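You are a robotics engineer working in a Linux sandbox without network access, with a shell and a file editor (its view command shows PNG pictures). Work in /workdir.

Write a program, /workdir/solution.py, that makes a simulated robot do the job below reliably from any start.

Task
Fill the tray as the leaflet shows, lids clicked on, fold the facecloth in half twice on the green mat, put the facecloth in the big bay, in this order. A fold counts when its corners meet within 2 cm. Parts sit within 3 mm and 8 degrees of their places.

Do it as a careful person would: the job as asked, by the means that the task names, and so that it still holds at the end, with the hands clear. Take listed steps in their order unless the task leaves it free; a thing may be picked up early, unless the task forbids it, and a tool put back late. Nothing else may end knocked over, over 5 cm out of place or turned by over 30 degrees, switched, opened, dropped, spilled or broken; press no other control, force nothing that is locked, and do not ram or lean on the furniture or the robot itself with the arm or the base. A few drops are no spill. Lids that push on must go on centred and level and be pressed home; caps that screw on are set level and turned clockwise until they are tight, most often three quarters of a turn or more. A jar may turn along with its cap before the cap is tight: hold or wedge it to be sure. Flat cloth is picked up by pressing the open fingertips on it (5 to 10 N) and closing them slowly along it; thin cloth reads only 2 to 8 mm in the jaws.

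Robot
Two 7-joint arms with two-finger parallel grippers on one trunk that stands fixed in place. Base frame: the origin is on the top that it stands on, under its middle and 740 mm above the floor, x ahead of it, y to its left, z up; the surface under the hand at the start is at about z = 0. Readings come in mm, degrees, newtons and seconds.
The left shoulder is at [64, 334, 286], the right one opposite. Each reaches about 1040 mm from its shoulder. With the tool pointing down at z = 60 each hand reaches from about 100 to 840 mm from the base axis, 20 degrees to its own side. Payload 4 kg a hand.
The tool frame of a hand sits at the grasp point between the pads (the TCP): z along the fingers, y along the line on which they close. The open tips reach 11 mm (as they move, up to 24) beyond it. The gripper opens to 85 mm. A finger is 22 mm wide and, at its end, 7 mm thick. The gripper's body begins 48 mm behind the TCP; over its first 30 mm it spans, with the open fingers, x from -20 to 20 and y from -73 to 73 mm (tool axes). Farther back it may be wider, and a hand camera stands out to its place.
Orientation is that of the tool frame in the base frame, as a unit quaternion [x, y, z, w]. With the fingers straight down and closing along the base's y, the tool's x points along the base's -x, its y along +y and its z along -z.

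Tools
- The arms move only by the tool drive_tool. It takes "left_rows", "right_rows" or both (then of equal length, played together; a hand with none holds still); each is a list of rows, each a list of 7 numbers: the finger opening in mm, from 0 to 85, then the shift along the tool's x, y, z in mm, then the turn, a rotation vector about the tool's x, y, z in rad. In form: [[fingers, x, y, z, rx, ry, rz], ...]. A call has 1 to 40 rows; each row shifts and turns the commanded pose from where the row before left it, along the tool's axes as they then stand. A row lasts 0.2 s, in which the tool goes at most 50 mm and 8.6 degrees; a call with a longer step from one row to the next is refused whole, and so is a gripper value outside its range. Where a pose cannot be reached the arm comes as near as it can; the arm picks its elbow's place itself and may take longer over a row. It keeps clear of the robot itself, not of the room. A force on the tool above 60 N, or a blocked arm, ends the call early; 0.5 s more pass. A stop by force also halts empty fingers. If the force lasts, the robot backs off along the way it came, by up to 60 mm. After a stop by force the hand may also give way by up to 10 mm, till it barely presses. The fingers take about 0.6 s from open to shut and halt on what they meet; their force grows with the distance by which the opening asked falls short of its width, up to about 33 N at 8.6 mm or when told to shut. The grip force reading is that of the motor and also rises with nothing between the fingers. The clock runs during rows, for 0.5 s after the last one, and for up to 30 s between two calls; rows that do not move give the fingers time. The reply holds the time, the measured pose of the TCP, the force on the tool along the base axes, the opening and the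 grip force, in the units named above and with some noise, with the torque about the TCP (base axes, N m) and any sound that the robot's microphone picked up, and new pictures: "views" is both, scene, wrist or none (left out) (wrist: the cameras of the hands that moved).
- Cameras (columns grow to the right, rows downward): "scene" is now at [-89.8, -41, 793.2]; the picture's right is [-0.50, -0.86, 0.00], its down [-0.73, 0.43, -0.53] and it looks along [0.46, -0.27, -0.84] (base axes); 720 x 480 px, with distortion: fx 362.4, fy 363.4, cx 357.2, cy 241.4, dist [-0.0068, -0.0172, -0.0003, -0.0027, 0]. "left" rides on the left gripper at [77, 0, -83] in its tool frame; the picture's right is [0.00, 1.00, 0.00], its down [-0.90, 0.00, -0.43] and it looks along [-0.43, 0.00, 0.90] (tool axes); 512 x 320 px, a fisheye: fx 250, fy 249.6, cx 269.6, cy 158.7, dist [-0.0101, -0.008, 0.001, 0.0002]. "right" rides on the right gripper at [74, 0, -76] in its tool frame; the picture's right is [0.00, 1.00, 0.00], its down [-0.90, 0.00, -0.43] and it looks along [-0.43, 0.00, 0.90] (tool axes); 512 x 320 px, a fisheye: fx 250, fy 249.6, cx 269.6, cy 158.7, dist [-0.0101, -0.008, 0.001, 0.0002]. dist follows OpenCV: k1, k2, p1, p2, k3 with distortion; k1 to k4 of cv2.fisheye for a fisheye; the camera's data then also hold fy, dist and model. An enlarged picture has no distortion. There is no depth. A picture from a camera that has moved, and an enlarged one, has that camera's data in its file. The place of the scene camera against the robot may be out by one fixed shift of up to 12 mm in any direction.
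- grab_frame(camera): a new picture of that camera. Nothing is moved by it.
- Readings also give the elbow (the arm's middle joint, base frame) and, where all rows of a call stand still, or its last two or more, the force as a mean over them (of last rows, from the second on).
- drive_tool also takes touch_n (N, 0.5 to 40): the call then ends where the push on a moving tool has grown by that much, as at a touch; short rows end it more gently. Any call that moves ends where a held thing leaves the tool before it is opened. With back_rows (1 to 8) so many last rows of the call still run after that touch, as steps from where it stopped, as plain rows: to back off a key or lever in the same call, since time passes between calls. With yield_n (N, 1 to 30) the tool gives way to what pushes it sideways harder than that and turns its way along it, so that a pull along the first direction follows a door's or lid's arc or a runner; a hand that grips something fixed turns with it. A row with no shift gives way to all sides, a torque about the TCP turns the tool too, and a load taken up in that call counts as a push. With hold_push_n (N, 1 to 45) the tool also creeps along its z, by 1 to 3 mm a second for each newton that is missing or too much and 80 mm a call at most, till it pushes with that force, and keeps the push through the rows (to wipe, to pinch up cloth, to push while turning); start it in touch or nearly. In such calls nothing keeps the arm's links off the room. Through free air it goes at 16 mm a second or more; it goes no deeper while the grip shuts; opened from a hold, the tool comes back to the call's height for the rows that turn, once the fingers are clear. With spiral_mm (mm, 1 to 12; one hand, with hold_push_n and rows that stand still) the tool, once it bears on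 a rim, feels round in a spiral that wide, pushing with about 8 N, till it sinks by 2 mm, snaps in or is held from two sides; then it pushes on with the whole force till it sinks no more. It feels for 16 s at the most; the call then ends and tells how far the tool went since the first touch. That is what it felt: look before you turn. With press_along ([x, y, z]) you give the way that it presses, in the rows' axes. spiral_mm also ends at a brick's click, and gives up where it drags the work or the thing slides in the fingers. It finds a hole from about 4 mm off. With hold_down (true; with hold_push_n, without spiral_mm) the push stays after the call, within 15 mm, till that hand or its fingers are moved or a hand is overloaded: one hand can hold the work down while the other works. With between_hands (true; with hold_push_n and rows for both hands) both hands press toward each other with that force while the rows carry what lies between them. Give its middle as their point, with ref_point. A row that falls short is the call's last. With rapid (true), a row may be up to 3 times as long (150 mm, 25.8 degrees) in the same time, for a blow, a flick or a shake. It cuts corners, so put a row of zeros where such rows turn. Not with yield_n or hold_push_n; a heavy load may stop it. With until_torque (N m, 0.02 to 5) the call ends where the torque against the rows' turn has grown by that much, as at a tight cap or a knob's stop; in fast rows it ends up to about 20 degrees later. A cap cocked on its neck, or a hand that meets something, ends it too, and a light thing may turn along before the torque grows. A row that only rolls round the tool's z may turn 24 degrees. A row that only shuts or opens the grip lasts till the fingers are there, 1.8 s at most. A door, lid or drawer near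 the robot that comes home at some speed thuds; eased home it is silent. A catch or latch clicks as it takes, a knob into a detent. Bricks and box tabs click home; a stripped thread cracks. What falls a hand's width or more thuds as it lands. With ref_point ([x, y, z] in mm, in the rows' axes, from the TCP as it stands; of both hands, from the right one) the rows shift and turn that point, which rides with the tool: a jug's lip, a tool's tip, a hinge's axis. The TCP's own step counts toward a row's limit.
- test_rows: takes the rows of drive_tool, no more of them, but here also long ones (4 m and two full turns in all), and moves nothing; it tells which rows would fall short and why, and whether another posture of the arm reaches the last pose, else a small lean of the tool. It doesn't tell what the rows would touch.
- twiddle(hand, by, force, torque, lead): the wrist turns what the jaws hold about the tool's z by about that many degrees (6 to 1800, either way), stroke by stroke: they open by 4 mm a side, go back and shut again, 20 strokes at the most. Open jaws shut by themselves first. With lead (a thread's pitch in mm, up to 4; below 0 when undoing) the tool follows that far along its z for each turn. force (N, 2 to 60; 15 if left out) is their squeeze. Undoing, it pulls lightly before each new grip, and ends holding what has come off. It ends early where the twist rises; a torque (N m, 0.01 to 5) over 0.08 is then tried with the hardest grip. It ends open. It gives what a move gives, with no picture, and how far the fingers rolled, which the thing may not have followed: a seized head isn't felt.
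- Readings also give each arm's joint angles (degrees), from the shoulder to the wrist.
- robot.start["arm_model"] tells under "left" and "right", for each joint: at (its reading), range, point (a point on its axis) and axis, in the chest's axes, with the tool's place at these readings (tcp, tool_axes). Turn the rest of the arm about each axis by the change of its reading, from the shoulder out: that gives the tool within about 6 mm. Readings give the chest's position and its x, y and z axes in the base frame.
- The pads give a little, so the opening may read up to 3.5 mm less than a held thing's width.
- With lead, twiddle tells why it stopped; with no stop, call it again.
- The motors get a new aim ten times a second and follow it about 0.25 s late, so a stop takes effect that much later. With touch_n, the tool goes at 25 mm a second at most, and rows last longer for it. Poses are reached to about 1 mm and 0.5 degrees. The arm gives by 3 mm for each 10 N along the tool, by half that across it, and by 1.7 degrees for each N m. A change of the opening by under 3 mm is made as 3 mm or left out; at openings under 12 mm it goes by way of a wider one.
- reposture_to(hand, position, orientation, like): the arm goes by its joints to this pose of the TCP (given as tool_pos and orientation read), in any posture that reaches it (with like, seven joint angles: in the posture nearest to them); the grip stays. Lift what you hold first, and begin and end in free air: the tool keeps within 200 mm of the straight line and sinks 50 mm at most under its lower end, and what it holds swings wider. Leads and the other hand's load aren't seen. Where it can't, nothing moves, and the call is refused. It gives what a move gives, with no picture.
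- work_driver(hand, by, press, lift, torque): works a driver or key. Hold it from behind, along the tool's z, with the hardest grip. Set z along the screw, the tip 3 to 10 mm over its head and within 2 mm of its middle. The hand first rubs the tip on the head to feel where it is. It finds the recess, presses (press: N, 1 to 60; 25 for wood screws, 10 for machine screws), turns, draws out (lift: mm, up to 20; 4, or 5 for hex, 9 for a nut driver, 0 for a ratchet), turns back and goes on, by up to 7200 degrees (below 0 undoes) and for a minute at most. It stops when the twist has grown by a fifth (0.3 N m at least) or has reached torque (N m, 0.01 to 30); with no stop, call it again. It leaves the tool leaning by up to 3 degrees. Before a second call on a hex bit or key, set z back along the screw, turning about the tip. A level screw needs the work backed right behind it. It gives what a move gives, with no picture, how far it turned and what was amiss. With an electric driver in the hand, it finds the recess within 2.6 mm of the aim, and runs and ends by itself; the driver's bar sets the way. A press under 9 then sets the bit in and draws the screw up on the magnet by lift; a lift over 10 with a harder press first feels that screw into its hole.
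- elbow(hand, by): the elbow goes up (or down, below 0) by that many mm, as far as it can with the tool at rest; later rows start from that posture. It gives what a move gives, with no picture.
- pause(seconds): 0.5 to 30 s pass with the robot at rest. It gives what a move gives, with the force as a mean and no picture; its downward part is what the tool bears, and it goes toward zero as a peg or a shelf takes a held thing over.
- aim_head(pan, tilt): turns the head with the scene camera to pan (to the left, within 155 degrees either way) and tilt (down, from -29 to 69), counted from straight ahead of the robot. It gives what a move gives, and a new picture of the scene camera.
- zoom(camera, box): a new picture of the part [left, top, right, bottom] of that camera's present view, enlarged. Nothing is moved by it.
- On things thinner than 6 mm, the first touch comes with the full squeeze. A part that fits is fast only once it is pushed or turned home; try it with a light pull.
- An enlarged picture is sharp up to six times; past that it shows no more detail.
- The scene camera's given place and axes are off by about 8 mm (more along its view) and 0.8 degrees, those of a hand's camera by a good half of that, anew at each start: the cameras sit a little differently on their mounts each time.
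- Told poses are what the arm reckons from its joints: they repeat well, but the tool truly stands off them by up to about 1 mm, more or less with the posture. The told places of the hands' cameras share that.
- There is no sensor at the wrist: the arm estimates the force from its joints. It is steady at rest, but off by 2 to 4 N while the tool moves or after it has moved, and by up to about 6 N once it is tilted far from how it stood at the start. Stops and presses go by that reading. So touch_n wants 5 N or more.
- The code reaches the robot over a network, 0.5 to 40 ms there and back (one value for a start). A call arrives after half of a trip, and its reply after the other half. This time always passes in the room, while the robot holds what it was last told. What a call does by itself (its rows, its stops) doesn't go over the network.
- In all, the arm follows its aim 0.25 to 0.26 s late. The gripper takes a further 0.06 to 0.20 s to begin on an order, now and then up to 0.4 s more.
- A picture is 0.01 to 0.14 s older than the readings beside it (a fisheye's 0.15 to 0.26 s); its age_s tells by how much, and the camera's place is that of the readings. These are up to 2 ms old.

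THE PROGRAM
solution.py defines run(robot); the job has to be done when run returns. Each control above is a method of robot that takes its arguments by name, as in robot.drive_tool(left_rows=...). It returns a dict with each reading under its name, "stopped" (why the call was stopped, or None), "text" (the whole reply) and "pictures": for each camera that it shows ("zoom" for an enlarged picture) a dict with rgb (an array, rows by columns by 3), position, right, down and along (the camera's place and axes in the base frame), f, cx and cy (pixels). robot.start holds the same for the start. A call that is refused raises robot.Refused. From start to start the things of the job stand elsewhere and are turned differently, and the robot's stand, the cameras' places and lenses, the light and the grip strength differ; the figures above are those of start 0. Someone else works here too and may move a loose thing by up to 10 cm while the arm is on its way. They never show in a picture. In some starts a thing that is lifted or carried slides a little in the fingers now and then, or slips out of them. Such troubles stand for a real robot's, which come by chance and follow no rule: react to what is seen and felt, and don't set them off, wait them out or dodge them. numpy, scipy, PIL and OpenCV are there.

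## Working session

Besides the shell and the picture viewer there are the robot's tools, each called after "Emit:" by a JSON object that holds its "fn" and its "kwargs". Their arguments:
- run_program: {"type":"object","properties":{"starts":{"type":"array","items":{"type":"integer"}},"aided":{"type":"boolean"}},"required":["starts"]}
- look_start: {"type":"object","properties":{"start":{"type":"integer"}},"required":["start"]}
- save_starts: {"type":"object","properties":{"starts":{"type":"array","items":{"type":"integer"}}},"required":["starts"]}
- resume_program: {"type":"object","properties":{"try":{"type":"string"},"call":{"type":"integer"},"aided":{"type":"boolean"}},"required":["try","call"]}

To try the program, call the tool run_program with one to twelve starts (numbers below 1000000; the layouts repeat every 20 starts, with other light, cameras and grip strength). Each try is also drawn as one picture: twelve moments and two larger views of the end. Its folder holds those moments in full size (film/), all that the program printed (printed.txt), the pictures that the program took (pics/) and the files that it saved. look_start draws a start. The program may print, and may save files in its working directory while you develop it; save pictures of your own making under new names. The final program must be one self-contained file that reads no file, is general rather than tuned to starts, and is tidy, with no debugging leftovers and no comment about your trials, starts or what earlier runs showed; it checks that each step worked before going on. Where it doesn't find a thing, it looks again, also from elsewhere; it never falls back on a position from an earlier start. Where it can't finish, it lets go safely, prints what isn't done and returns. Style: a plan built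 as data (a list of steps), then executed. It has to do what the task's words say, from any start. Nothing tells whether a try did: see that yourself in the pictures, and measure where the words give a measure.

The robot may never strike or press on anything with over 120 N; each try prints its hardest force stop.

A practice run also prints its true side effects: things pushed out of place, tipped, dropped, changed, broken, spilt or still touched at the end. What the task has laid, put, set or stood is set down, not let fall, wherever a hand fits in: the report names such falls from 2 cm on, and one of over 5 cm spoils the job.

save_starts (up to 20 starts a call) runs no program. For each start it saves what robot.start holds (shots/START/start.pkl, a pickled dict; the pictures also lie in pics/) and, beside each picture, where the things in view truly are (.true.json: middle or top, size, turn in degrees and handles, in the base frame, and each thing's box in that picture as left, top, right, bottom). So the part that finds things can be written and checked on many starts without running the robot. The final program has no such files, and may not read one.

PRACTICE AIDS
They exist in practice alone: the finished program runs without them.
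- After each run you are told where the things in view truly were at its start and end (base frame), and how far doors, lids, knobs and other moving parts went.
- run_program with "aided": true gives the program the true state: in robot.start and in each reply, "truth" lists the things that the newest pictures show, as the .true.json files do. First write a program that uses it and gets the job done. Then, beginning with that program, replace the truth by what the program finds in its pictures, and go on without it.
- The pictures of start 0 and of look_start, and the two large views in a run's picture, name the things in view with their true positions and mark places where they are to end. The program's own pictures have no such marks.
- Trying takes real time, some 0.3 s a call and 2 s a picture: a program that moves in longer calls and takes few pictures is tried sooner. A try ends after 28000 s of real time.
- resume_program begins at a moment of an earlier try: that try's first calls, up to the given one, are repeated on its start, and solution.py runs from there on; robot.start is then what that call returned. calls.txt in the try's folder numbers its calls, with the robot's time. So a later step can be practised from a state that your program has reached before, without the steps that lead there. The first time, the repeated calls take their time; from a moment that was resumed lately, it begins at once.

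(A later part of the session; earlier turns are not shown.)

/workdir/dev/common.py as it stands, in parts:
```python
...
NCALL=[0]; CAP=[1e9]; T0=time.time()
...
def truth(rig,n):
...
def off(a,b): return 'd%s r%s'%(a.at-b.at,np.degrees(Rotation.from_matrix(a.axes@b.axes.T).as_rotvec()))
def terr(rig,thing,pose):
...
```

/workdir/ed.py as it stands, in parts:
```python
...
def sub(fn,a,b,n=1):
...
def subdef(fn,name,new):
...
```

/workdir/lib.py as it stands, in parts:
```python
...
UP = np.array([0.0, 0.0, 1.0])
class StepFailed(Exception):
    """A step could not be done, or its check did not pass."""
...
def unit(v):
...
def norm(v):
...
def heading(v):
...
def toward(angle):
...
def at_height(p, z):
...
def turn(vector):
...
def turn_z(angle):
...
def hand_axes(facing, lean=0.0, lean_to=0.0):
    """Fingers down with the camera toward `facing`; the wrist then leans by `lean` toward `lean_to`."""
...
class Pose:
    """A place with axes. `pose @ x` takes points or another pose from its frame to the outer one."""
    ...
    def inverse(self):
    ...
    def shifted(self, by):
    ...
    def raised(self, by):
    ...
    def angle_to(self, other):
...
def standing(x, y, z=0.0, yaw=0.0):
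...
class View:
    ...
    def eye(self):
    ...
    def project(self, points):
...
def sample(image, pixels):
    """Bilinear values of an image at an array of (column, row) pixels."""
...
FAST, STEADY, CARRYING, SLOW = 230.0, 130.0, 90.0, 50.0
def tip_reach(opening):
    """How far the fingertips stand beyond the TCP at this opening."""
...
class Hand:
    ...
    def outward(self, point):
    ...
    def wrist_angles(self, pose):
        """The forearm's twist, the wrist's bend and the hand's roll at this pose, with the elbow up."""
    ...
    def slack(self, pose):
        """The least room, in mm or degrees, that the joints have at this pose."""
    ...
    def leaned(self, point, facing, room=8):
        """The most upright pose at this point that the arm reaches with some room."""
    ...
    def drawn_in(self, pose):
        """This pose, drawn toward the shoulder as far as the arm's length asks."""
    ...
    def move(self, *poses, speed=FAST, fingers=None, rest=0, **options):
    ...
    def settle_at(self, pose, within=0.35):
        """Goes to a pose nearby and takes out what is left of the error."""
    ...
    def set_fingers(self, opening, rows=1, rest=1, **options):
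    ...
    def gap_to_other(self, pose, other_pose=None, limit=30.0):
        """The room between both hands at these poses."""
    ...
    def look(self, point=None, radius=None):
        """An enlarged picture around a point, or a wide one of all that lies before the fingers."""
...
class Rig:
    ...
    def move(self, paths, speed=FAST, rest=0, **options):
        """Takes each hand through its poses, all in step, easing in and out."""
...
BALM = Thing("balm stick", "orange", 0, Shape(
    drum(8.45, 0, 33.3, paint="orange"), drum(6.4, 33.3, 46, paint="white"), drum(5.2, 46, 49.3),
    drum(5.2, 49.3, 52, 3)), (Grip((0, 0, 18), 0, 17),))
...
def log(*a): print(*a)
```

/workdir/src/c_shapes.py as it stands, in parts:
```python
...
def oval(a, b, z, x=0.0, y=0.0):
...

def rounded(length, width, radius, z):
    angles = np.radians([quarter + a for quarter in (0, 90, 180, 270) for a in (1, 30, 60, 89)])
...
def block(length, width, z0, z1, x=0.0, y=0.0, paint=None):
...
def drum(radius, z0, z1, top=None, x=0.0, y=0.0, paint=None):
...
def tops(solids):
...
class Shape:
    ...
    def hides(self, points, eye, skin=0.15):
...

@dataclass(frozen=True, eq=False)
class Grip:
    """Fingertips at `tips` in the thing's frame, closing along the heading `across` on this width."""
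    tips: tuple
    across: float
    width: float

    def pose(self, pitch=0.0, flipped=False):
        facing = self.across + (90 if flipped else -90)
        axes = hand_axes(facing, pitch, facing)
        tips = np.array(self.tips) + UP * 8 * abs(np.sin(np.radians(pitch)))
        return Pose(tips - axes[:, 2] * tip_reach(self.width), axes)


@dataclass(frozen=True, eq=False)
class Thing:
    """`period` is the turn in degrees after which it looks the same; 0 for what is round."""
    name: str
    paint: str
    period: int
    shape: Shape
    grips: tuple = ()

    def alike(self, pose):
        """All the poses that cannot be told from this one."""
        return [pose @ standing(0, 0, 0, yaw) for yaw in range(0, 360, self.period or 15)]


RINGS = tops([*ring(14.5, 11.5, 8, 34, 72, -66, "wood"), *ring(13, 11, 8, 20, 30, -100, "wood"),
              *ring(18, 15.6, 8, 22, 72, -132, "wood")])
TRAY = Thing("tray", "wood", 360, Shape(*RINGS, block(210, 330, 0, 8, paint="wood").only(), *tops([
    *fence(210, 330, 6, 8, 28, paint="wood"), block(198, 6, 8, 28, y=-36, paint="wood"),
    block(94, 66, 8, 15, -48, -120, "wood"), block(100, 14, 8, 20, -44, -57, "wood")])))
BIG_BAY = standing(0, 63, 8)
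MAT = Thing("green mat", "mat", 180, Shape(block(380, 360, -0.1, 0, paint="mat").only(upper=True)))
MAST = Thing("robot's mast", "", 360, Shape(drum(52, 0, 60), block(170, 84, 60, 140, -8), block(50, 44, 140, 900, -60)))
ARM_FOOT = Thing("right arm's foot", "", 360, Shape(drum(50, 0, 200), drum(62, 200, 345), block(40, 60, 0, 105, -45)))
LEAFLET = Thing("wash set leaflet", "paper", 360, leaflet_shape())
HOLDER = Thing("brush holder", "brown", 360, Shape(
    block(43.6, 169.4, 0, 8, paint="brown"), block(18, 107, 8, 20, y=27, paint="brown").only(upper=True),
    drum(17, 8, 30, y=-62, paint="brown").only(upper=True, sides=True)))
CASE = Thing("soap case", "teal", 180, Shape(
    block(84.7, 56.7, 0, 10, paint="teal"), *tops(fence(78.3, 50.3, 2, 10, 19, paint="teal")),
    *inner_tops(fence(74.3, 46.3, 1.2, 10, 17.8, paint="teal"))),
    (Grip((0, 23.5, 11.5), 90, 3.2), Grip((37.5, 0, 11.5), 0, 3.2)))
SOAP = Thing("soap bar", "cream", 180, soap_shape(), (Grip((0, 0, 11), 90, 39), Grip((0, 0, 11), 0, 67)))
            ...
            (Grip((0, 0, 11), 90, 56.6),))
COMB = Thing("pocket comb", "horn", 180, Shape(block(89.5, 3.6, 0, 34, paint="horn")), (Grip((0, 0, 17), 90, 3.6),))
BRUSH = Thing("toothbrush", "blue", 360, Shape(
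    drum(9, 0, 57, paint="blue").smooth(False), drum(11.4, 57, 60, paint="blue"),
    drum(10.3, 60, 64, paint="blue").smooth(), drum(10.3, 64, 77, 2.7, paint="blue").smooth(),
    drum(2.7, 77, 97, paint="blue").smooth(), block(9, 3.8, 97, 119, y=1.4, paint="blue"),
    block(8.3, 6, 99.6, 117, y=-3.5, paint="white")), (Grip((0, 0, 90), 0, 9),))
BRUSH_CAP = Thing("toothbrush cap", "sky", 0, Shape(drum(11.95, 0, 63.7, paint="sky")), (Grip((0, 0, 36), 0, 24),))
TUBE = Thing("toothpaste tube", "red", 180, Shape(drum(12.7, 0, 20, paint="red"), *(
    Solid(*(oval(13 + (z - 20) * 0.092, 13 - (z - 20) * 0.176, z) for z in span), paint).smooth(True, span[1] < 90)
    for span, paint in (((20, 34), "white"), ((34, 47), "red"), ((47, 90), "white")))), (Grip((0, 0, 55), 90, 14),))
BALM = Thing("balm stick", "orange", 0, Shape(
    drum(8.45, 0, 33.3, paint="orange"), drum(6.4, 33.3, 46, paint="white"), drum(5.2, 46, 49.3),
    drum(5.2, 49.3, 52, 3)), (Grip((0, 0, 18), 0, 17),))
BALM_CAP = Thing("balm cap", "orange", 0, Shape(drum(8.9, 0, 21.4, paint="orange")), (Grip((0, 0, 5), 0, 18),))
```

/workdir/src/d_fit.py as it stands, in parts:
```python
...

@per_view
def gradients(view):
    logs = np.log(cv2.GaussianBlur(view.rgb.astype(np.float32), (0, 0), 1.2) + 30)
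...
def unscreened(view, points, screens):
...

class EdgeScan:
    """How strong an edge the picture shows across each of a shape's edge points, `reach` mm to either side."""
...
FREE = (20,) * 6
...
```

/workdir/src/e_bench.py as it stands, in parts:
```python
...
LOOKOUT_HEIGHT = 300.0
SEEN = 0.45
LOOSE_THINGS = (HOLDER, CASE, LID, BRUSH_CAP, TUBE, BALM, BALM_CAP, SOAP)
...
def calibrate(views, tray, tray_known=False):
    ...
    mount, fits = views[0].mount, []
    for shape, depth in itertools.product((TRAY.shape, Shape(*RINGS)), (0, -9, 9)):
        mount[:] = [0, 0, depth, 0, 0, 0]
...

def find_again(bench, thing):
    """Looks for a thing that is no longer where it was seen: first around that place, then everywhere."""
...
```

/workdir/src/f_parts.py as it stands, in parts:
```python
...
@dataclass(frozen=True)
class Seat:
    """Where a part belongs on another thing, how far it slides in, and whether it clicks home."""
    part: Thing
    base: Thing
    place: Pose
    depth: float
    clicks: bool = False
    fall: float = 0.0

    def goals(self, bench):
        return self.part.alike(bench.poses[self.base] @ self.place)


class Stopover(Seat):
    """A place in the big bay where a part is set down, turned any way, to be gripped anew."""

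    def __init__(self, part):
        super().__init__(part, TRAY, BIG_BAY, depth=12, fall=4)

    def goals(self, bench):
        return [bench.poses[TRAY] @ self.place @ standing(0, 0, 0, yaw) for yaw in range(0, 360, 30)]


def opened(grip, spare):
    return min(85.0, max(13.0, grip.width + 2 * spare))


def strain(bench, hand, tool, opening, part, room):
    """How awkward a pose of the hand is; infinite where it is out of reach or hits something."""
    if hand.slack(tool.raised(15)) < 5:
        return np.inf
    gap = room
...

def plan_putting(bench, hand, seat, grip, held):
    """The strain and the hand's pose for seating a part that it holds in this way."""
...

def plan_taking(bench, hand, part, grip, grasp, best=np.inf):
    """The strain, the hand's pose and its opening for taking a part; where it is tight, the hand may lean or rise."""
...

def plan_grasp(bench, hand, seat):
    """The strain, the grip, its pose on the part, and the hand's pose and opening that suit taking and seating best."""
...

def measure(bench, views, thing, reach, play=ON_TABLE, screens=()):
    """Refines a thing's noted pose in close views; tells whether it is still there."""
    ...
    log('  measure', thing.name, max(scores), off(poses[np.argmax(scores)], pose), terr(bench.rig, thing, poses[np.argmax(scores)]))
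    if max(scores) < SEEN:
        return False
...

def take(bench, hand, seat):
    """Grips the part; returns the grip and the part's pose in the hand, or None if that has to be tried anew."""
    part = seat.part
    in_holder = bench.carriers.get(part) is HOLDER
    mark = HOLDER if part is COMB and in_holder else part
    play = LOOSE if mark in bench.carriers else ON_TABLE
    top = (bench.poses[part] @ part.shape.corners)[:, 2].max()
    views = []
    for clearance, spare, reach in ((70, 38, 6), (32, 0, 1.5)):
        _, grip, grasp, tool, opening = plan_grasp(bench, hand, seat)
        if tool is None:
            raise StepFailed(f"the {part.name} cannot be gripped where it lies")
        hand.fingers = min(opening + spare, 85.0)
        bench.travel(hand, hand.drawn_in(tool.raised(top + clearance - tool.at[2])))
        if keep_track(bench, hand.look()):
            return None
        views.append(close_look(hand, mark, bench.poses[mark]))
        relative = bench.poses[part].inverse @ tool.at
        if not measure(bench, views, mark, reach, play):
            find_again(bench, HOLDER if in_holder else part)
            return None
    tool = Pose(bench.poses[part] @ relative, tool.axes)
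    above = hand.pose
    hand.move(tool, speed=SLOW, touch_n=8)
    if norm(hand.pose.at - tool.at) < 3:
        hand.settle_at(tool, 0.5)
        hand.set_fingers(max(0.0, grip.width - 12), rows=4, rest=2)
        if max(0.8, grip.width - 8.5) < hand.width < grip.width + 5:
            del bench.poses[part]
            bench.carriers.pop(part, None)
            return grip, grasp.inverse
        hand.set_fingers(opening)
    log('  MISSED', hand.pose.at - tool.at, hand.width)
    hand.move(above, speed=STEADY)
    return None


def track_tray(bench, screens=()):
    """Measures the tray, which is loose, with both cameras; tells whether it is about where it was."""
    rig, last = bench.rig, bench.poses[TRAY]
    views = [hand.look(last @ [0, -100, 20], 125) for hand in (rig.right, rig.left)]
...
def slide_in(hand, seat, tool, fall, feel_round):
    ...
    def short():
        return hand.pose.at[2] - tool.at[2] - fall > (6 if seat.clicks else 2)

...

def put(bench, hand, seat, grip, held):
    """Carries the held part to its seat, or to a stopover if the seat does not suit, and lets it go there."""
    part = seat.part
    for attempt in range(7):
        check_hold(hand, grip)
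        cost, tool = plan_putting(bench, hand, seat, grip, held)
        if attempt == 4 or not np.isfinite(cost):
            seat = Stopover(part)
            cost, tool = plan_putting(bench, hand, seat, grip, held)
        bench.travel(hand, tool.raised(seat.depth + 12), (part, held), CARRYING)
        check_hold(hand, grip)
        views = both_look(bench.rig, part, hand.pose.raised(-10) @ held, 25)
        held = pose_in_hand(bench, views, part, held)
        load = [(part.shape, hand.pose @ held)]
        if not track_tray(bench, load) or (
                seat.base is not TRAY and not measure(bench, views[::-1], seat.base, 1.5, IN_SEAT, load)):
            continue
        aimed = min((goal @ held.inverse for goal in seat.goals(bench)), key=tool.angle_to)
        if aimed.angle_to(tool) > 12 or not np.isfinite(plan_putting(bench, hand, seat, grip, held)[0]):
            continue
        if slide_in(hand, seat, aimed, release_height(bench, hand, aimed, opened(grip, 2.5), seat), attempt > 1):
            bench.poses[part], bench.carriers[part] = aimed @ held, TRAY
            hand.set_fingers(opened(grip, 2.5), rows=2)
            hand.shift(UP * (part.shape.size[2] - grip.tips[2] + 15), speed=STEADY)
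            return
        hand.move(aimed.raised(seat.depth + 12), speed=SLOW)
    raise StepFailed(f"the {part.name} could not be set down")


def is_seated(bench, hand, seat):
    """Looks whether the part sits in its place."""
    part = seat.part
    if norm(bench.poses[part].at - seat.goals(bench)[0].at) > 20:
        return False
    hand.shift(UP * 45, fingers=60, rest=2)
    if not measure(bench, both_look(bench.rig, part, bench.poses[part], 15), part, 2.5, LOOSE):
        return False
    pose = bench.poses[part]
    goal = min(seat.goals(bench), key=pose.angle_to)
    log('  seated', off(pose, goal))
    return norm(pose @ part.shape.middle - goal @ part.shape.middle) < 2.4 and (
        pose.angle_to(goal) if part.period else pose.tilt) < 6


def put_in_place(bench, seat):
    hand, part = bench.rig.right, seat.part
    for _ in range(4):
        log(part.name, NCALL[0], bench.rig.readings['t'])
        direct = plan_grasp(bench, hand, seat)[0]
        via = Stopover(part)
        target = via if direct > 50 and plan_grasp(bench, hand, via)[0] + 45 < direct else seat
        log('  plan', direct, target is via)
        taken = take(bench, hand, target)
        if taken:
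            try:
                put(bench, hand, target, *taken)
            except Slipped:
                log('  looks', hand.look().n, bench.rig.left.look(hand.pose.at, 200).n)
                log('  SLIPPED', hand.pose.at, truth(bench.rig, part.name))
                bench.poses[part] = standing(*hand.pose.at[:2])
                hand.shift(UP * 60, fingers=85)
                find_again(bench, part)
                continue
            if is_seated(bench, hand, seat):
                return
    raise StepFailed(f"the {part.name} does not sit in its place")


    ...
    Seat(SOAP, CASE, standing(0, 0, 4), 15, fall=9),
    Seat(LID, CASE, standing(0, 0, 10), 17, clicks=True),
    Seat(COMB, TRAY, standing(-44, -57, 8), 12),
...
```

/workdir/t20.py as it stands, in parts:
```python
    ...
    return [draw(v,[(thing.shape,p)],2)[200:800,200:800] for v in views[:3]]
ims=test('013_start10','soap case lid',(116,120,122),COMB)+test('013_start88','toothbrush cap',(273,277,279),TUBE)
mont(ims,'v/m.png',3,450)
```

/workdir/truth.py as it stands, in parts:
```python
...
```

View /workdir/v/m.png

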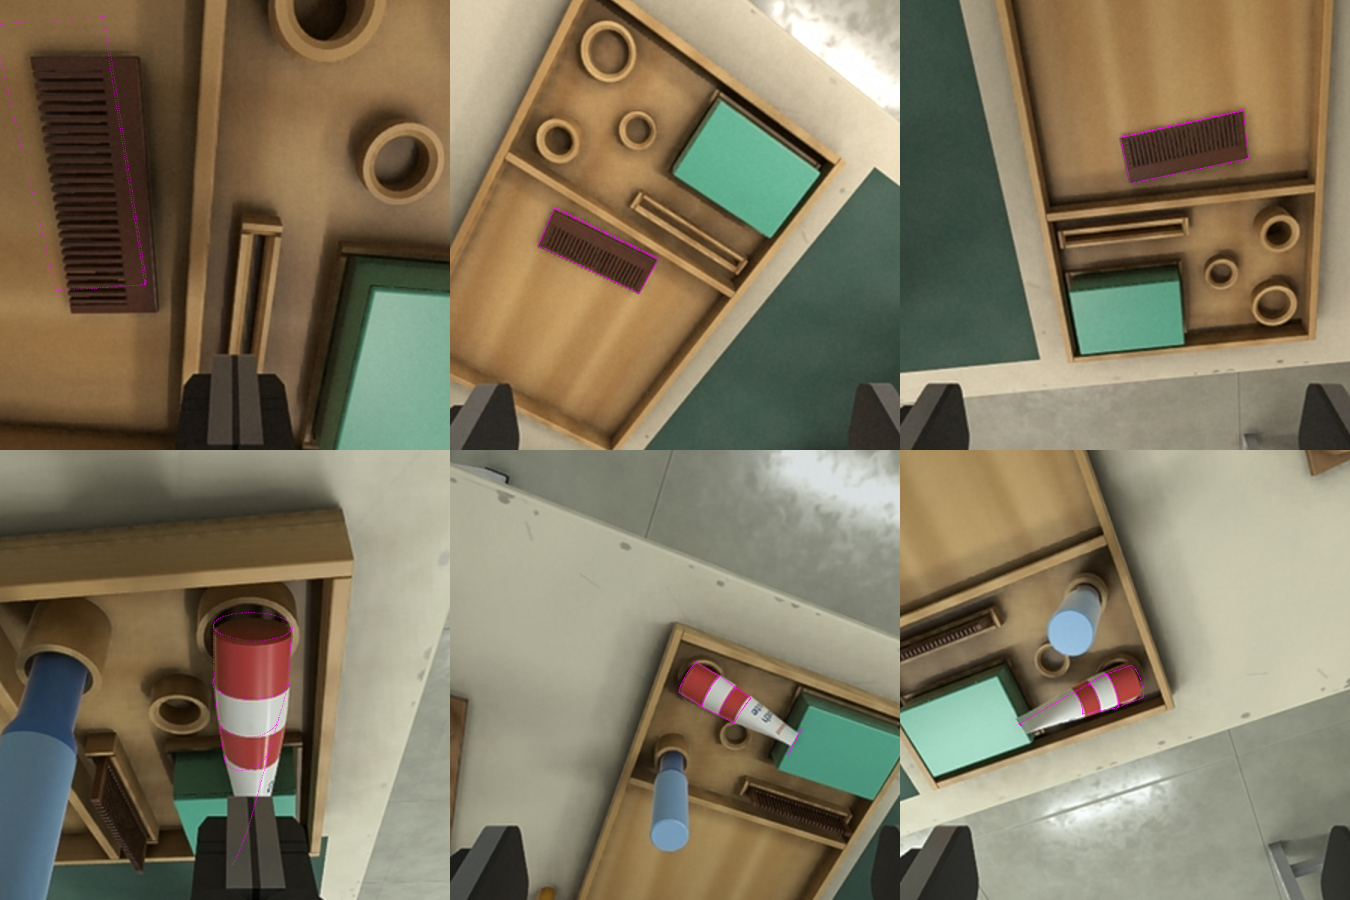

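```bash
cd /workdir && grep -l MOVED runs/*/log.txt; grep -h -A3 MOVED runs/*/log.txt | cut -c1-160 | head -20; cat > a.py <<'E'
from ed import *
# ---- shapes
subdef('src/c_shapes.py','Grip','''
class Grip:
    """Fingertips at `tips`, closing along the heading `across` on this width; in the thing's frame or in `frame`."""
    tips: tuple
    across: float
    width: float
    frame: Pose = Pose()

    def pose(self, pitch=0.0, flipped=False):
        facing = self.across + (90 if flipped else -90)
        axes = hand_axes(facing, pitch, facing)
        upright, aslant = np.abs(toward(pitch)[:2])
        tips = np.array(self.tips) + UP * 8 * aslant + axes[:, 2] * 6 * max(aslant - upright, 0)
        return self.frame @ Pose(tips - axes[:, 2] * tip_reach(self.width), axes)
''')
subdef('src/c_shapes.py','Thing','''
class Thing:
    """`period` is the turn in degrees after which it looks the same; 0 for what is round. `girths` are heights and
    widths at which it can be gripped from any side. `detail` marks the teeth or the mouth that tell its ends apart."""
    name: str
    paint: str
    period: int
    shape: Shape
    grips: tuple = ()
    girths: tuple = ()
    detail: np.ndarray = None

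    def alike(self, pose):
        """All the poses that cannot be told from this one."""
        return [pose @ standing(0, 0, 0, yaw) for yaw in range(0, 360, self.period or 15)]

    def grips_at(self, pose):
        """Its grips; where it has fallen over, also those that close level across its body."""
        if pose.tilt < 15:
            return self.grips
        level = [Grip((0, 0, height), heading(pose.axes[2]) + 90, width) for height, width in self.girths]
        return (*level, *self.grips) if self.period else level

    def resting(self, axes):
        """Its pose when it rests, turned like this, with its middle over the origin."""
        return Pose(at_height(-axes @ self.shape.middle, -(self.shape.corners @ axes[2]).min()), axes)
''')
sub('src/c_shapes.py','''COMB = Thing("pocket comb", "horn", 180, Shape(block(89.5, 3.6, 0, 34, paint="horn")), (Grip((0, 0, 17), 90, 3.6),))''',
'''COMB = Thing("pocket comb", "horn", 180, Shape(block(89.5, 3.6, 0, 34, paint="horn")),
             (Grip((0, 0, 17), 90, 3.6), *(Grip((x, 17, -0.4), 90, 34, Pose(axes=ON_SIDE.T)) for x in (0, 25, -25))),
             detail=np.array(list(itertools.product(range(-36, 37), (-1.8, 1.8), (25, 28)))))''')
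sub('src/c_shapes.py','''(Grip((0, 0, 90), 0, 9),))''','''(Grip((0, 0, 90), 0, 9),), ((30, 18), (10, 18)))''')
sub('src/c_shapes.py','''Shape(drum(11.95, 0, 63.7, paint="sky")), (Grip((0, 0, 36), 0, 24),))''','''Shape(drum(11.95, 0, 63.7, paint="sky")), (Grip((0, 0, 36), 0, 24),),
                  ((24, 24), (42, 24), (6, 24)), mouth(10))''')
sub('src/c_shapes.py','''(Grip((0, 0, 55), 90, 14),))''','''(Grip((0, 0, 55), 90, 14),),
    ((14, 26), (4, 25.4)))''')
sub('src/c_shapes.py','''(Grip((0, 0, 18), 0, 17),))''','''(Grip((0, 0, 18), 0, 17),), ((14, 17), (4, 17)))''')
sub('src/c_shapes.py','''(Grip((0, 0, 5), 0, 18),))''','''(Grip((0, 0, 5), 0, 18),),
                 ((4, 18),), mouth(7.2))''')
sub('src/c_shapes.py','''def rounded(''','''def mouth(radius):
    return np.vstack([oval(r, r, 0) for r in radius * np.linspace(0.4, 1, 7)])


def rounded(''')
sub('src/c_shapes.py','''RINGS = tops(''','''UPRIGHT, ON_SIDE, ON_END = np.eye(3), turn([np.pi / 2, 0, 0]), turn([0, np.pi / 2, 0])
RINGS = tops(''')
# ---- fit
sub('src/d_fit.py','''class EdgeScan:''','''def busyness(views, thing, pose, screens):
    """How much the pictures vary where the thing's teeth or mouth would be."""
    values = []
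    for view in views:
        points = pose @ thing.detail[~thing.shape.hides(thing.detail, pose.inverse @ view.eye)]
        if len(points):
            pixels = view.project(points[unscreened(view, points, screens)])
            if min(cv2.minAreaRect(np.float32(pixels))[1]) > 0.25 * view.f * min(thing.shape.size) / norm(view.eye - pose.at):
                values += list(np.linalg.norm(np.hstack([sample(g, pixels) for g in gradients(view)]), axis=1))
    return float(np.mean(values)) if len(values) > 60 else PLAIN


def right_way_up(views, thing, pose, screens):
    """Tells a thing's ends apart: by its teeth or mouth if it has them, or else by how well the pictures agree."""
    ways = [pose, pose @ Pose(UP * thing.shape.size[2], ON_SIDE @ ON_SIDE)]
    if thing.detail is not None:
        log('  busy', *['%.4f' % busyness(views, thing, way, screens) for way in ways])
        return max(ways, key=lambda way: busyness(views, thing, way, screens))
    if not thing.girths:
        return min(ways, key=lambda way: way.tilt)
    spun = [way @ standing(0, 0, 0, yaw) for way in ways for yaw in np.arange(0, thing.period or 1, 11.25)]
    return max(spun, key=lambda way: match(views, thing, way, screens=screens)[0])


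def levelled(thing, pose):
    """The pose set level on the table or on the tray's floor, if it nearly stands so on a flat side."""
    side = np.abs(pose.axes[2]).argmax()
    normal = pose.axes[:, side] * np.sign(pose.axes[2, side])
    rest = thing.resting(turn(np.cross(normal, UP)) @ pose.axes)
    shift = pose @ thing.shape.middle - rest @ thing.shape.middle
    floor = min((0, BIG_BAY.at[2]), key=lambda level: abs(level - shift[2]))
    is_level = (side == 2 or not thing.girths) and normal[2] > 0.998 and abs(shift[2] - floor) < 3
    return rest.shifted(at_height(shift, floor)) if is_level else pose


class EdgeScan:''')
sub('src/d_fit.py','''@per_view
def gradients''','''PLAIN = 0.005


@per_view
def gradients''')
# ---- bench
sub('src/e_bench.py','SEEN = 0.45','SEEN, GLIMPSED = 0.45, 0.32')
sub('src/e_bench.py','(0, -9, 9)','(0, -7, 7, -14, 14)')
subdef('src/e_bench.py','find_again','''
def look_round(bench, point, height, radius):
    """Views of a point from four sides."""
    hand, views = bench.rig.right, []
    hand.fingers = 85.0
    for roll in np.array([130, 45, -45, -130]) * np.copysign(1, hand.roll(hand.pose)):
        facing = hand.outward(point) + roll
        bench.travel(hand, hand.leaned(at_height(point + toward(facing) * 80, height), facing), rest=3)
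        views.append(hand.look(point, radius))
    return views


def likeliest_fallen(bench, views, thing, middle, reach):
    spots = paint_spots(views, thing, middle, reach, bench.others(TRAY, MAT))[:4]
    poses = [pose for spot in spots for _, pose in search_tumbled(views, thing, spot)
             if bench.gap(thing.shape, pose, [TRAY, MAT], 0) > -8]
    return max(poses, key=lambda pose: match(views, thing, pose, tolerance=2, screens=bench.others())[0], default=None)


def find_fallen(bench, thing, last):
    """Looks from all sides for a thing that may lie any way round: from high up, and then from close by."""
    bench.poses.pop(thing, None)
    bench.carriers.pop(thing, None)
    screens, last = bench.others(), at_height(last, 10)
    for reach in (150, 300, 450):
        pose = likeliest_fallen(bench, look_round(bench, last, 200 + reach / 2, reach + 50), thing, last, reach)
        if pose:
            views = look_round(bench, pose @ thing.shape.middle, 150, thing.shape.radius + 25)
            pose = likeliest_fallen(bench, views, thing, pose @ thing.shape.middle, thing.shape.radius + 25)
        if pose:
            pose = refine(views, thing.shape, climb(views, thing, pose, (2, 1), screens)[1], 2, FREE, screens)
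            pose = refine(views, thing.shape, right_way_up(views, thing, pose, screens), 1.5, FREE, screens)
            log('  fallen', thing.name, match(views, thing, pose, screens=screens)[0], terr(bench.rig, thing, pose), bench.poses[TRAY].inverse @ pose @ thing.shape.middle, NCALL[0])
            if match(views, thing, pose, screens=screens)[0] > GLIMPSED:
                bench.poses[thing] = levelled(thing, pose)
                if np.all(np.abs(bench.poses[TRAY].inverse @ pose.at)[:2] < TRAY.shape.size[:2] / 2):
                    bench.carriers[thing] = TRAY
                return
    raise StepFailed(f"the {thing.name} was not found again")


def find_again(bench, thing):
    """Looks for a thing that is no longer where it was seen: first as it stood before, then lying any way."""
    hand, last = bench.rig.right, bench.poses[thing]
    if last.tilt < 1 and thing not in bench.carriers:
        facings = [hand.outward(last.at) + roll for roll in (-70, 70)]
        views = [bench.look_from(hand, at_height(last.at + toward(way) * 40, LOOKOUT_HEIGHT), way) for way in facings]
        if bench.spot(views, thing, last.at, 170) or bench.spot(views + survey(bench), thing, last.at, 300):
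            return
    if thing is HOLDER:
        raise StepFailed("the brush holder was not found again")
    find_fallen(bench, thing, last @ thing.shape.middle)
''')
# ---- parts
f='src/f_parts.py'
subdef(f,'Seat','''
class Seat:
    """Where a part belongs on another thing, how far it slides in, and whether it clicks home.
    It may be let go up to `fall` above its place, and may be felt to bear up to `leeway` above it."""
    part: Thing
    base: Thing
    place: Pose
    depth: float
    clicks: bool = False
    fall: float = 0.0
    leeway: float = 2.0

    def goals(self, bench):
        return self.part.alike(bench.poses[self.base] @ self.place)

    def has_part(self, bench):
        """Whether the part was last seen about here, and about this way up."""
        pose, goal, middle = bench.poses[self.part], self.goals(bench)[0], self.part.shape.middle
        return norm(pose @ middle - goal @ middle) < 15 and abs(pose.tilt - goal.tilt) < 20
''')
subdef(f,'Stopover','''
class Stopover(Seat):
    """A place in the big bay where a part is set down, turned any way, to be gripped anew."""

    def __init__(self, part, axes=UPRIGHT):
        super().__init__(part, TRAY, part.resting(axes), depth=12, fall=4, leeway=7)

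    def goals(self, bench):
        return [bench.poses[TRAY] @ BIG_BAY @ standing(0, 0, 0, yaw) @ self.place for yaw in range(0, 360, 30)]


def stopovers(seat, pose):
    """Where a part at this pose may be set down on its way: standing, the comb on end in its slot; or else lying."""
    part, spin = seat.part, 90 - heading(pose.axes[2])
    on_end = Seat(part, TRAY, seat.place @ part.resting(ON_END), seat.depth, leeway=3)
    lying = ON_SIDE @ turn_z(spin if part.girths else 180 * round(spin / 180))
    return [on_end if part is COMB else Stopover(part), Stopover(part, lying)]
''')
subdef(f,'strain','''
def slant_strain(tool):
    slant = 180 - tool.tilt
    return 0.4 * slant + slant ** 2 / 150 if slant < 72 else np.inf


def strain(bench, hand, tool, opening, part, room, way=UP):
    """How awkward a pose of the hand is, coming from this way; infinite where it is out of reach or hits something."""
    if hand.slack(tool.raised(15)) < 5 or hand.gap_to_other(tool, limit=60) < 60:
        return np.inf
    gap = room
    for distance in (0, 25, 50):
        gap = bench.hand_gap(hand, tool.shifted(way * distance), opening, [part], gap)
        if gap < -0.5:
            return np.inf
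    tightness = 40 * (1 - gap / room) ** 2 + 20 * max(0.6 - gap, 0)
    return slant_strain(tool) + tightness + max(abs(hand.roll(tool)) - 60, 0) * 0.05
''')
subdef(f,'plan_putting','''
def plan_putting(bench, hand, seat, grip, held, best=np.inf):
    """The strain and the hand's pose for seating a part that it holds in this way; the pose is None if there is none."""
    choice, opening = None, opened(grip, 2.5)
    for tool in sorted((goal @ held.inverse for goal in seat.goals(bench)), key=lambda pose: abs(hand.roll(pose))):
        if slant_strain(tool) < best and hand.slack(tool.raised(15)) >= 5:
            tool = tool.raised(release_height(bench, hand, tool, opening, seat))
            cost = strain(bench, hand, tool, opening, seat.part, 6)
            if cost < best:
                best, choice = cost, tool
    return best, choice
''')
subdef(f,'plan_taking','''
@dataclass
class Taking:
    """How to take a part: the grip, its pose on the part, the hand's pose, its opening and the way that it comes from."""
    grip: Grip
    grasp: Pose
    tool: Pose
    opening: float
    way: np.ndarray


def plan_taking(bench, hand, part, grip, grasp, best=np.inf):
    """The strain and the way to take a part with this grasp, or None; where it is tight, the hand may lean or rise."""
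    choice = None
    for square in (pose @ grasp for pose in part.alike(bench.poses[part])):
        tips = square @ Pose((0, 0, tip_reach(grip.width) - 6))
        way = unit(UP - square.axes[:, 1] * square.axes[2, 1])
        for lean in (0, 3, -3, 6, -6, 9, -9, 12, -12) if part.period else (0,):
            leaning = tips @ Pose(axes=turn([np.radians(lean), 0, 0])) @ tips.inverse @ square
            for spare, rise, cost in ((6, 0, 0), (2.5, 0, 14), (2, 3, 25)):
                tool, opening = leaning.shifted(way * rise), opened(grip, spare + abs(lean) * 0.1)
                cost += 2.5 * abs(lean) + 0.03 * abs(hand.roll(tool) - hand.roll(hand.pose))
                if cost + slant_strain(tool) < best and rise <= grip.rise:
                    cost += strain(bench, hand, tool, opening, part, 10, way)
                    if cost < best:
                        best, choice = cost, Taking(grip, grasp, tool, opening, way)
    return best, choice
''')
subdef(f,'plan_grasp','''
def plan_grasp(bench, hand, seat, best=np.inf):
    """The strain and the way to take a part that suits taking and seating it best, or None."""
    part, pose, options, choice = seat.part, bench.poses[seat.part], [], None
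    ends, flips = (part.alike(pose), seat.goals(bench)[:2]), {False, bool(part.period)}
    for (rank, grip), flipped, pitch in itertools.product(enumerate(part.grips_at(pose)), flips, range(-140, 141, 4)):
        grasp = grip.pose(pitch, flipped)
        slants = [min(slant_strain(end @ grasp) for end in poses) for poses in ends]
        options.append((6 * rank + sum(slants), 6 * rank, slants[0], grip, grasp))
    for least, cost, least_taking, grip, grasp in sorted(options, key=lambda option: option[0]):
        if least < best:
            putting, tool = plan_putting(bench, hand, seat, grip, grasp.inverse, best - cost - least_taking)
            if tool:
                effort, taking = plan_taking(bench, hand, part, grip, grasp, best - cost - putting)
                if taking:
                    best, choice = cost + putting + effort, taking
    return best, choice


def choose_target(bench, hand, seat):
    """The part's seat, or a stopover where the part has fallen over or no grasp suits both ends of the way."""
    pose, best, choice = bench.poses[seat.part], np.inf, None
    for target, detour in zip([seat, *stopovers(seat, pose)], (0, 50 - pose.tilt, 150)):
        if detour < best and (target is seat or not target.has_part(bench)):
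            cost, taking = plan_grasp(bench, hand, target, best - detour)
            log('  plan', detour, taking and cost, taking and 'slant %.0f pitch %.0f w %.0f' % (180 - taking.tool.tilt, 180 - taking.grasp.tilt, taking.grip.width))
            if taking:
                best, choice = cost + detour, target
    if choice is None:
        raise StepFailed(f"the {seat.part.name} cannot be gripped where it lies")
    return choice
''')
sub('src/c_shapes.py','''    frame: Pose = Pose()
''','''    rise: float = 3.0
    frame: Pose = Pose()
''')
sub('src/c_shapes.py','''on this width; in the thing's frame or in `frame`."""''','''on this width; in the thing's frame or in `frame`.
    It still holds `rise` mm higher."""''')
sub('src/c_shapes.py','90, 34, Pose(','90, 34, 0, Pose(')
sub('src/c_shapes.py','+ 90, width) for','+ 90, width, 0) for')
sub(f,'play=ON_TABLE, screens=()):','play=ON_TABLE, screens=(), needed=SEEN):')
sub(f,'if max(scores) < SEEN:','if max(scores) < needed:')
subdef(f,'take','''
def take(bench, hand, seat):
    """Grips the part; returns the grip and the part's pose in the hand, or None if that has to be tried anew."""
    part, pose = seat.part, bench.poses[seat.part]
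    in_holder = bench.carriers.get(part) is HOLDER
    mark = HOLDER if part is COMB and in_holder else part
    play = LOOSE if (in_holder and part is BRUSH) or np.abs(pose.axes[2]).max() < 0.99999 else ON_TABLE
    needed = SEEN if in_holder or (pose.tilt < 1 and part not in bench.carriers) else GLIMPSED
    views = []
    for clearance, spare, reach in ((70, 38, 6), (32, 0, 1.5)):
        taking = plan_grasp(bench, hand, seat)[1]
        if taking is None:
            return None
        hand.fingers = min(taking.opening + spare, 85.0)
        rise = max(top_of(part, pose) + clearance - taking.tool.at[2], clearance)
        bench.travel(hand, hand.drawn_in(taking.tool.shifted(taking.way * rise)))
        if keep_track(bench, hand.look()):
            return None
        views.append(close_look(hand, mark, bench.poses[mark]))
        relative = bench.poses[part].inverse @ taking.tool.at
        if not measure(bench, views, mark, reach, play, needed=needed):
            find_again(bench, HOLDER if in_holder else part)
            return None
    above, tool, grip = hand.pose, Pose(bench.poses[part] @ relative, taking.tool.axes), taking.grip
    hand.move(tool, speed=SLOW, touch_n=8)
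    if norm(hand.pose.at - tool.at) < 3:
        hand.settle_at(tool, 0.5)
        hand.set_fingers(max(0.0, grip.width - 12), rows=4, rest=2)
        log('  gripped', hand.width, hand.force)
        if max(0.8, grip.width - 8.5) < hand.width < grip.width + 5:
            del bench.poses[part]
            bench.carriers.pop(part, None)
            return grip, taking.grasp.inverse
        hand.set_fingers(taking.opening)
    log('  MISSED', hand.pose.at - tool.at, hand.width)
    hand.move(above, speed=STEADY)
    if needed == GLIMPSED:
        find_again(bench, part)
    return None
''')
sub(f,'''def take(bench''','''def top_of(part, pose):
    return (pose @ part.shape.corners)[:, 2].max()


def take(bench''')
sub(f,'> (6 if seat.clicks else 2)','> seat.leeway')
subdef(f,'put','''
def put(bench, hand, seat, grip, held):
    """Carries the held part to its seat, or to the big bay if the seat does not suit, and lets it go there."""
    part = seat.part
    for attempt in range(8):
        check_hold(hand, grip)
        tool = plan_putting(bench, hand, seat, grip, held)[1] if attempt != 5 else None
        for axes in (UPRIGHT, (hand.pose @ held).axes):
            if tool is None:
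                seat = Stopover(part, axes)
                tool = plan_putting(bench, hand, seat, grip, held)[1]
        if tool is None:
            break
        bench.travel(hand, tool.raised(seat.depth + 12), (part, held), CARRYING)
        check_hold(hand, grip)
        views = both_look(bench.rig, part, hand.pose.raised(-10) @ held, 25)
        held = pose_in_hand(bench, views, part, held)
        load = [(part.shape, hand.pose @ held)]
        if not track_tray(bench, load) or (
                seat.base is not TRAY and not measure(bench, views[::-1], seat.base, 1.5, IN_SEAT, load, GLIMPSED)):
            continue
        aimed = min((goal @ held.inverse for goal in seat.goals(bench)), key=tool.angle_to)
        if aimed.angle_to(tool) > 12 or plan_putting(bench, hand, seat, grip, held)[1] is None:
            continue
        if slide_in(hand, seat, aimed, release_height(bench, hand, aimed, opened(grip, 2.5), seat), attempt > 1):
            check_hold(hand, grip)
            bench.poses[part], bench.carriers[part] = aimed @ held, TRAY
            hand.set_fingers(opened(grip, 2.5), rows=2)
            hand.shift(UP * (top_of(part, aimed @ held) - aimed.at[2] + 39), speed=STEADY)
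            return
        hand.move(aimed.raised(seat.depth + 12), speed=SLOW)
    raise StepFailed(f"the {part.name} could not be set down")
''')
subdef(f,'is_seated','''
def is_seated(bench, hand, seat):
    """Looks whether the part sits in its place."""
    part = seat.part
    if not seat.has_part(bench):
        return False
    hand.shift(UP * 45, fingers=60, rest=2)
    if not measure(bench, both_look(bench.rig, part, bench.poses[part], 15), part, 2.5, LOOSE, needed=GLIMPSED):
        return False
    pose = bench.poses[part]
    goal = min(seat.goals(bench), key=pose.angle_to)
    log('  seated', off(pose, goal))
    return norm(pose @ part.shape.middle - goal @ part.shape.middle) < 2.4 and (
        pose.angle_to(goal) if part.period else pose.tilt) < 6
''')
subdef(f,'put_in_place','''
def put_in_place(bench, seat):
    """Seats a part. A lid counts as home when it has clicked; any other part when the pictures show it in place."""
    rig, hand, part = bench.rig, bench.rig.right, seat.part
    for _ in range(10):
        log(part.name, NCALL[0], bench.rig.readings['t'])
        target = choose_target(bench, hand, seat)
        taken = take(bench, hand, target)
        if taken:
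            clicks = rig.clicks
            try:
                put(bench, hand, target, *taken)
            except Slipped:
                log('  SLIPPED', NCALL[0], bench.poses[TRAY].inverse @ hand.pose.at, truth(bench.rig, part.name))
                hand.shift(UP * 60, speed=CARRYING, fingers=opened(taken[0], 2.5))
                find_fallen(bench, part, hand.pose.at)
                continue
            if not seat.has_part(bench):
                find_fallen(bench, part, bench.poses[part].at)
            elif is_seated(bench, hand, seat) or (seat.clicks and rig.clicks > clicks):
                return
    raise StepFailed(f"the {part.name} does not sit in its place")
''')
sub(f,'clicks=True)','clicks=True, leeway=6)',0)
E
python3 a.py; python3 build.py dev/e6.py; python3 lint.py; cat > t21.py <<'E'
from t9 import *
b=bench_at('013_start88','toothbrush cap'); h=b.rig.right; T=b.poses[TRAY]
b.rig.readings['left_tool_pos']=T@[-270,120,170]
base=dict(b.poses)
rng=np.random.default_rng(int(sys.argv[1]))
for seat in SEATS[3:]:
  p=seat.part
  for where in ((0,63,8),(150,-20,0),(260,-100,0)):
    b.poses={k:v for k,v in base.items() if k in (TRAY,LEAFLET,MAST,ARM_FOOT,CASE,LID,SOAP)}
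    for s in SEATS[3:SEATS.index(seat)]: b.poses[s.part]=b.poses[s.base]@s.place
    b.poses[p]=T@standing(*where,rng.uniform(0,360))@p.resting(ON_SIDE)
    print(p.name,where); t0=time.time()
    for k in range(3):
        try: t=choose_target(b,h,seat)
        except StepFailed as e: print(e); break
        if t is seat: break
        b.poses[p]=t.goals(b)[0]
        if p is not COMB and b.poses[p].tilt<1: break
    print('   %.0fs'%(time.time()-t0))
E
python3 t21.py 0 | cut -c1-90
```

```text
runs/013_start10/log.txt
runs/013_start88/log.txt
  MOVED toothpaste tube TRUE[0.3 -0.7 0.] yaw 0 tilt 0/0
spot toothpaste tube 0.17 0.17 0.16 0.17 0.18 TRUE[-63.7 -26.5 0.] yaw -34 tilt 0/0
spot toothpaste tube 0.23 0.16 0.23 0.18 0.22 TRUE[-221.7 228.2 -8.] yaw -36 tilt 0/0
FAILED the toothpaste tube was not found again
--
  MOVED soap case lid TRUE[15.8 71.1 -0.1] yaw 10 tilt 0/0
spot soap case lid 0.81 0.54 0.42 0.42 0.43 TRUE[2. 0.5 -0.1] yaw 0 tilt 0/0
soap case lid 89 174.2
  plan 22.34 False
pocket comb (0, 63, 8)
  plan 0 None None
  plan -39.986800800392245 154.7018864191754 slant 24 pitch 90 w 34
  plan 0 None None
  plan 150 96.69887373425365 slant 50 pitch 90 w 34
  plan 0 None None
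  plan -40.010132517949955 None None
the pocket comb cannot be gripped where it lies
   15s
pocket comb (150, -20, 0)
  plan 0 None None
  plan -40.007371474916496 None None
  plan 150 None None
the pocket comb cannot be gripped where it lies
   23s
pocket comb (260, -100, 0)
  plan 0 None None
  plan -40.01201243565983 142.66390459363708 slant 20 pitch 90 w 34
  plan 0 None None
  plan 150 96.69887373425365 slant 50 pitch 90 w 34
  plan 0 None None
  plan -40.010132517949955 None None
the pocket comb cannot be gripped where it lies
   15s
toothbrush (0, 63, 8)
  plan 0 97.89766825083406 slant 38 pitch 52 w 9
  plan -40.01097925857333 98.03438763959815 slant 42 pitch 48 w 9
   4s
toothbrush (150, -20, 0)
  plan 0 192.72273291469224 slant 31 pitch 60 w 18
  plan -39.99590582055396 None None
  plan 150 11.919083900709929 slant 2 pitch 92 w 18
  plan 0 104.73260060439361 slant 30 pitch 60 w 9
  plan -40.010132517949955 104.72901261524358 slant 30 pitch 60 w 9
   10s
toothbrush (260, -100, 0)
  plan 0 97.30746166813427 slant 38 pitch 52 w 9
  plan -40.00411664032329 86.35145365269483 slant 38 pitch 52 w 18
   4s
toothbrush cap (0, 63, 8)
  plan 0 79.3236691169533 slant 34 pitch 56 w 24
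  plan -39.98665839985203 79.34744273316201 slant 34 pitch 56 w 24
   8s
toothbrush cap (150, -20, 0)
  plan 0 143.70139786912878 slant 23 pitch 72 w 24
  plan -39.990075266392125 179.88426138949188 slant 33 pitch 60 w 24
   9s
toothbrush cap (260, -100, 0)
  plan 0 77.04716989149742 slant 38 pitch 52 w 24
  plan -39.98789213228939 77.06983823141967 slant 38 pitch 52 w 24
   6s
toothpaste tube (0, 63, 8)
  plan 0 None None
  plan -40.00585140479279 132.07366166753792 slant 40 pitch 52 w 26
   8s
toothpaste tube (150, -20, 0)
  plan 0 None None
  plan -39.99611263044629 None None
  plan 150 7.198212199886533 slant 2 pitch 92 w 26
  plan 0 None None
  plan -40.010132517949955 104.67548778066849 slant 38 pitch 52 w 26
   16s
toothpaste tube (260, -100, 0)
  plan 0 None None
  plan -40.010280622148045 79.9307336222715 slant 38 pitch 52 w 26
   7s
balm stick (0, 63, 8)
  plan 0 None None
  plan -39.999541372305856 None None
the balm stick cannot be gripped where it lies
   6s
balm stick (150, -20, 0)
  plan 0 None None
  plan -40.01172902742927 104.65478837828465 slant 38 pitch 52 w 17
   6s
balm stick (260, -100, 0)
  plan 0 None None
  plan -39.99008418770424 None None
  plan 150 38.748682701495206 slant 2 pitch 88 w 17
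  plan 0 None None
  plan -40.010132517949955 None None
the balm stick cannot be gripped where it lies
   16s
balm cap (0, 63, 8)
  plan 0 None None
  plan -40.01232638261355 None None
the balm cap cannot be gripped where it lies
   4s
balm cap (150, -20, 0)
  plan 0 None None
  plan -40.00002572946224 None None
  plan 150 32.87658021404508 slant 2 pitch 92 w 18
  plan 0 119.9843867593984 slant 30 pitch 60 w 18
  plan -40.010132517949955 None None
   9s
balm cap (260, -100, 0)
  plan 0 110.88918648838276 slant 30 pitch 60 w 18
  plan -39.98796976008414 113.28612750155614 slant 46 pitch 44 w 18
   4s
```

```bash
cd /workdir && cat > a.py <<'E'
from t9 import *
b=bench_at('013_start88','toothbrush cap'); h=b.rig.right; T=b.poses[TRAY]
b.rig.readings['left_tool_pos']=T@[-270,120,170]
base=dict(b.poses); print('leaflet',(T.inverse@base[LEAFLET]).at)
b.poses={k:v for k,v in base.items() if k in (TRAY,LEAFLET,MAST,ARM_FOOT,CASE,LID,SOAP)}
seat=SEATS[3]; g=COMB.grips[0]
for name,place in (('seat',seat.place),('end',seat.place@COMB.resting(ON_END))):
  for fl in (0,1):
    out=[]
    for p in range(-140,141,6):
        t=T@place@g.pose(p,fl)
        if slant_strain(t)<1e9 and np.isfinite(strain(b,h,t,13,COMB,6)): out.append(round(np.degrees(np.arcsin(-(T.axes.T@t.axes[:,2])[0]))))
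    print(name,fl,out)
for s in SEATS[3:7]: b.poses[s.part]=b.poses[s.base]@s.place
p=BALM
for yaw in range(0,360,30):
    pose=T@BIG_BAY@standing(0,0,0,yaw)@p.resting(ON_SIDE); g=p.grips_at(pose)[0]; out=[]
    for fl in (0,1):
        t=min((pose@g.pose(s*52,fl) for s in (1,-1)),key=slant_strain)
        out.append((round(180-t.tilt),round(h.slack(t.raised(15))),h.wrist_angles(t).round(),round(h.gap_to_other(t,limit=60)),round(b.hand_gap(h,t,29,[p],10),1)))
    print(round(heading(T.axes.T@pose.axes[:,2])),*out)
E
python3 a.py | sed 's/np.float64//g;s/array//g'
```

```text
leaflet [ 61.82 318.23  -0.04]
seat 0 [-2, 4, 10, 16, 22, 28, 34, 40, 46]
seat 1 []
end 0 [-2, 4, 10, 16, 22, 28, 34, 40, 46, 52]
end 1 []
-90 (38, -5, ([ 77.,  39., 164.]), 60, 1.4) (38, 28, ([ 77.,  39., -16.]), 60, -0.4)
-60 (38, 5, ([ 43.,  53., 152.]), 60, -7.2) (38, 43, ([ 43.,  53., -28.]), 60, -15.5)
-30 (38, 0, ([ 25.,  69., 156.]), 60, 1.4) (38, 43, ([ 25.,  69., -24.]), 60, 1.4)
0 (38, -11, ([ 12.,  81., 166.]), 60, 1.4) (38, 31, ([ 12.,  81., -14.]), 60, 1.4)
30 (38, -25, ([  -0.,   85., -180.]), 60, 1.4) (38, 27, ([-0., 85.,  0.]), 60, 1.4)
60 (38, -10, ([ -13.,   81., -165.]), 60, 1.4) (38, 32, ([-13.,  81.,  15.]), 60, 1.4)
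90 (38, 1, ([ -26.,   69., -155.]), 60, 1.4) (38, 44, ([-26.,  69.,  25.]), 60, 1.4)
120 (38, 4, ([ -44.,   53., -152.]), 60, 1.4) (38, 42, ([-44.,  53.,  28.]), 60, 1.4)
150 (38, -6, ([ -79.,   39., -165.]), 6, 1.4) (38, 27, ([-79.,  39.,  15.]), 6, 1.4)
180 (38, -22, ([-135.,   44.,  170.]), -12, 1.4) (38, -22, ([-135.,   44.,  -10.]), -12, 1.4)
-150 (38, -69, ([ 179.,   58., -179.]), 60, 1.4) (38, -69, ([179.,  58.,   1.]), 60, 1.4)
-120 (38, -20, ([ 132.,   43., -171.]), 60, 1.4) (38, -19, ([132.,  43.,   9.]), 60, -6.8)
```

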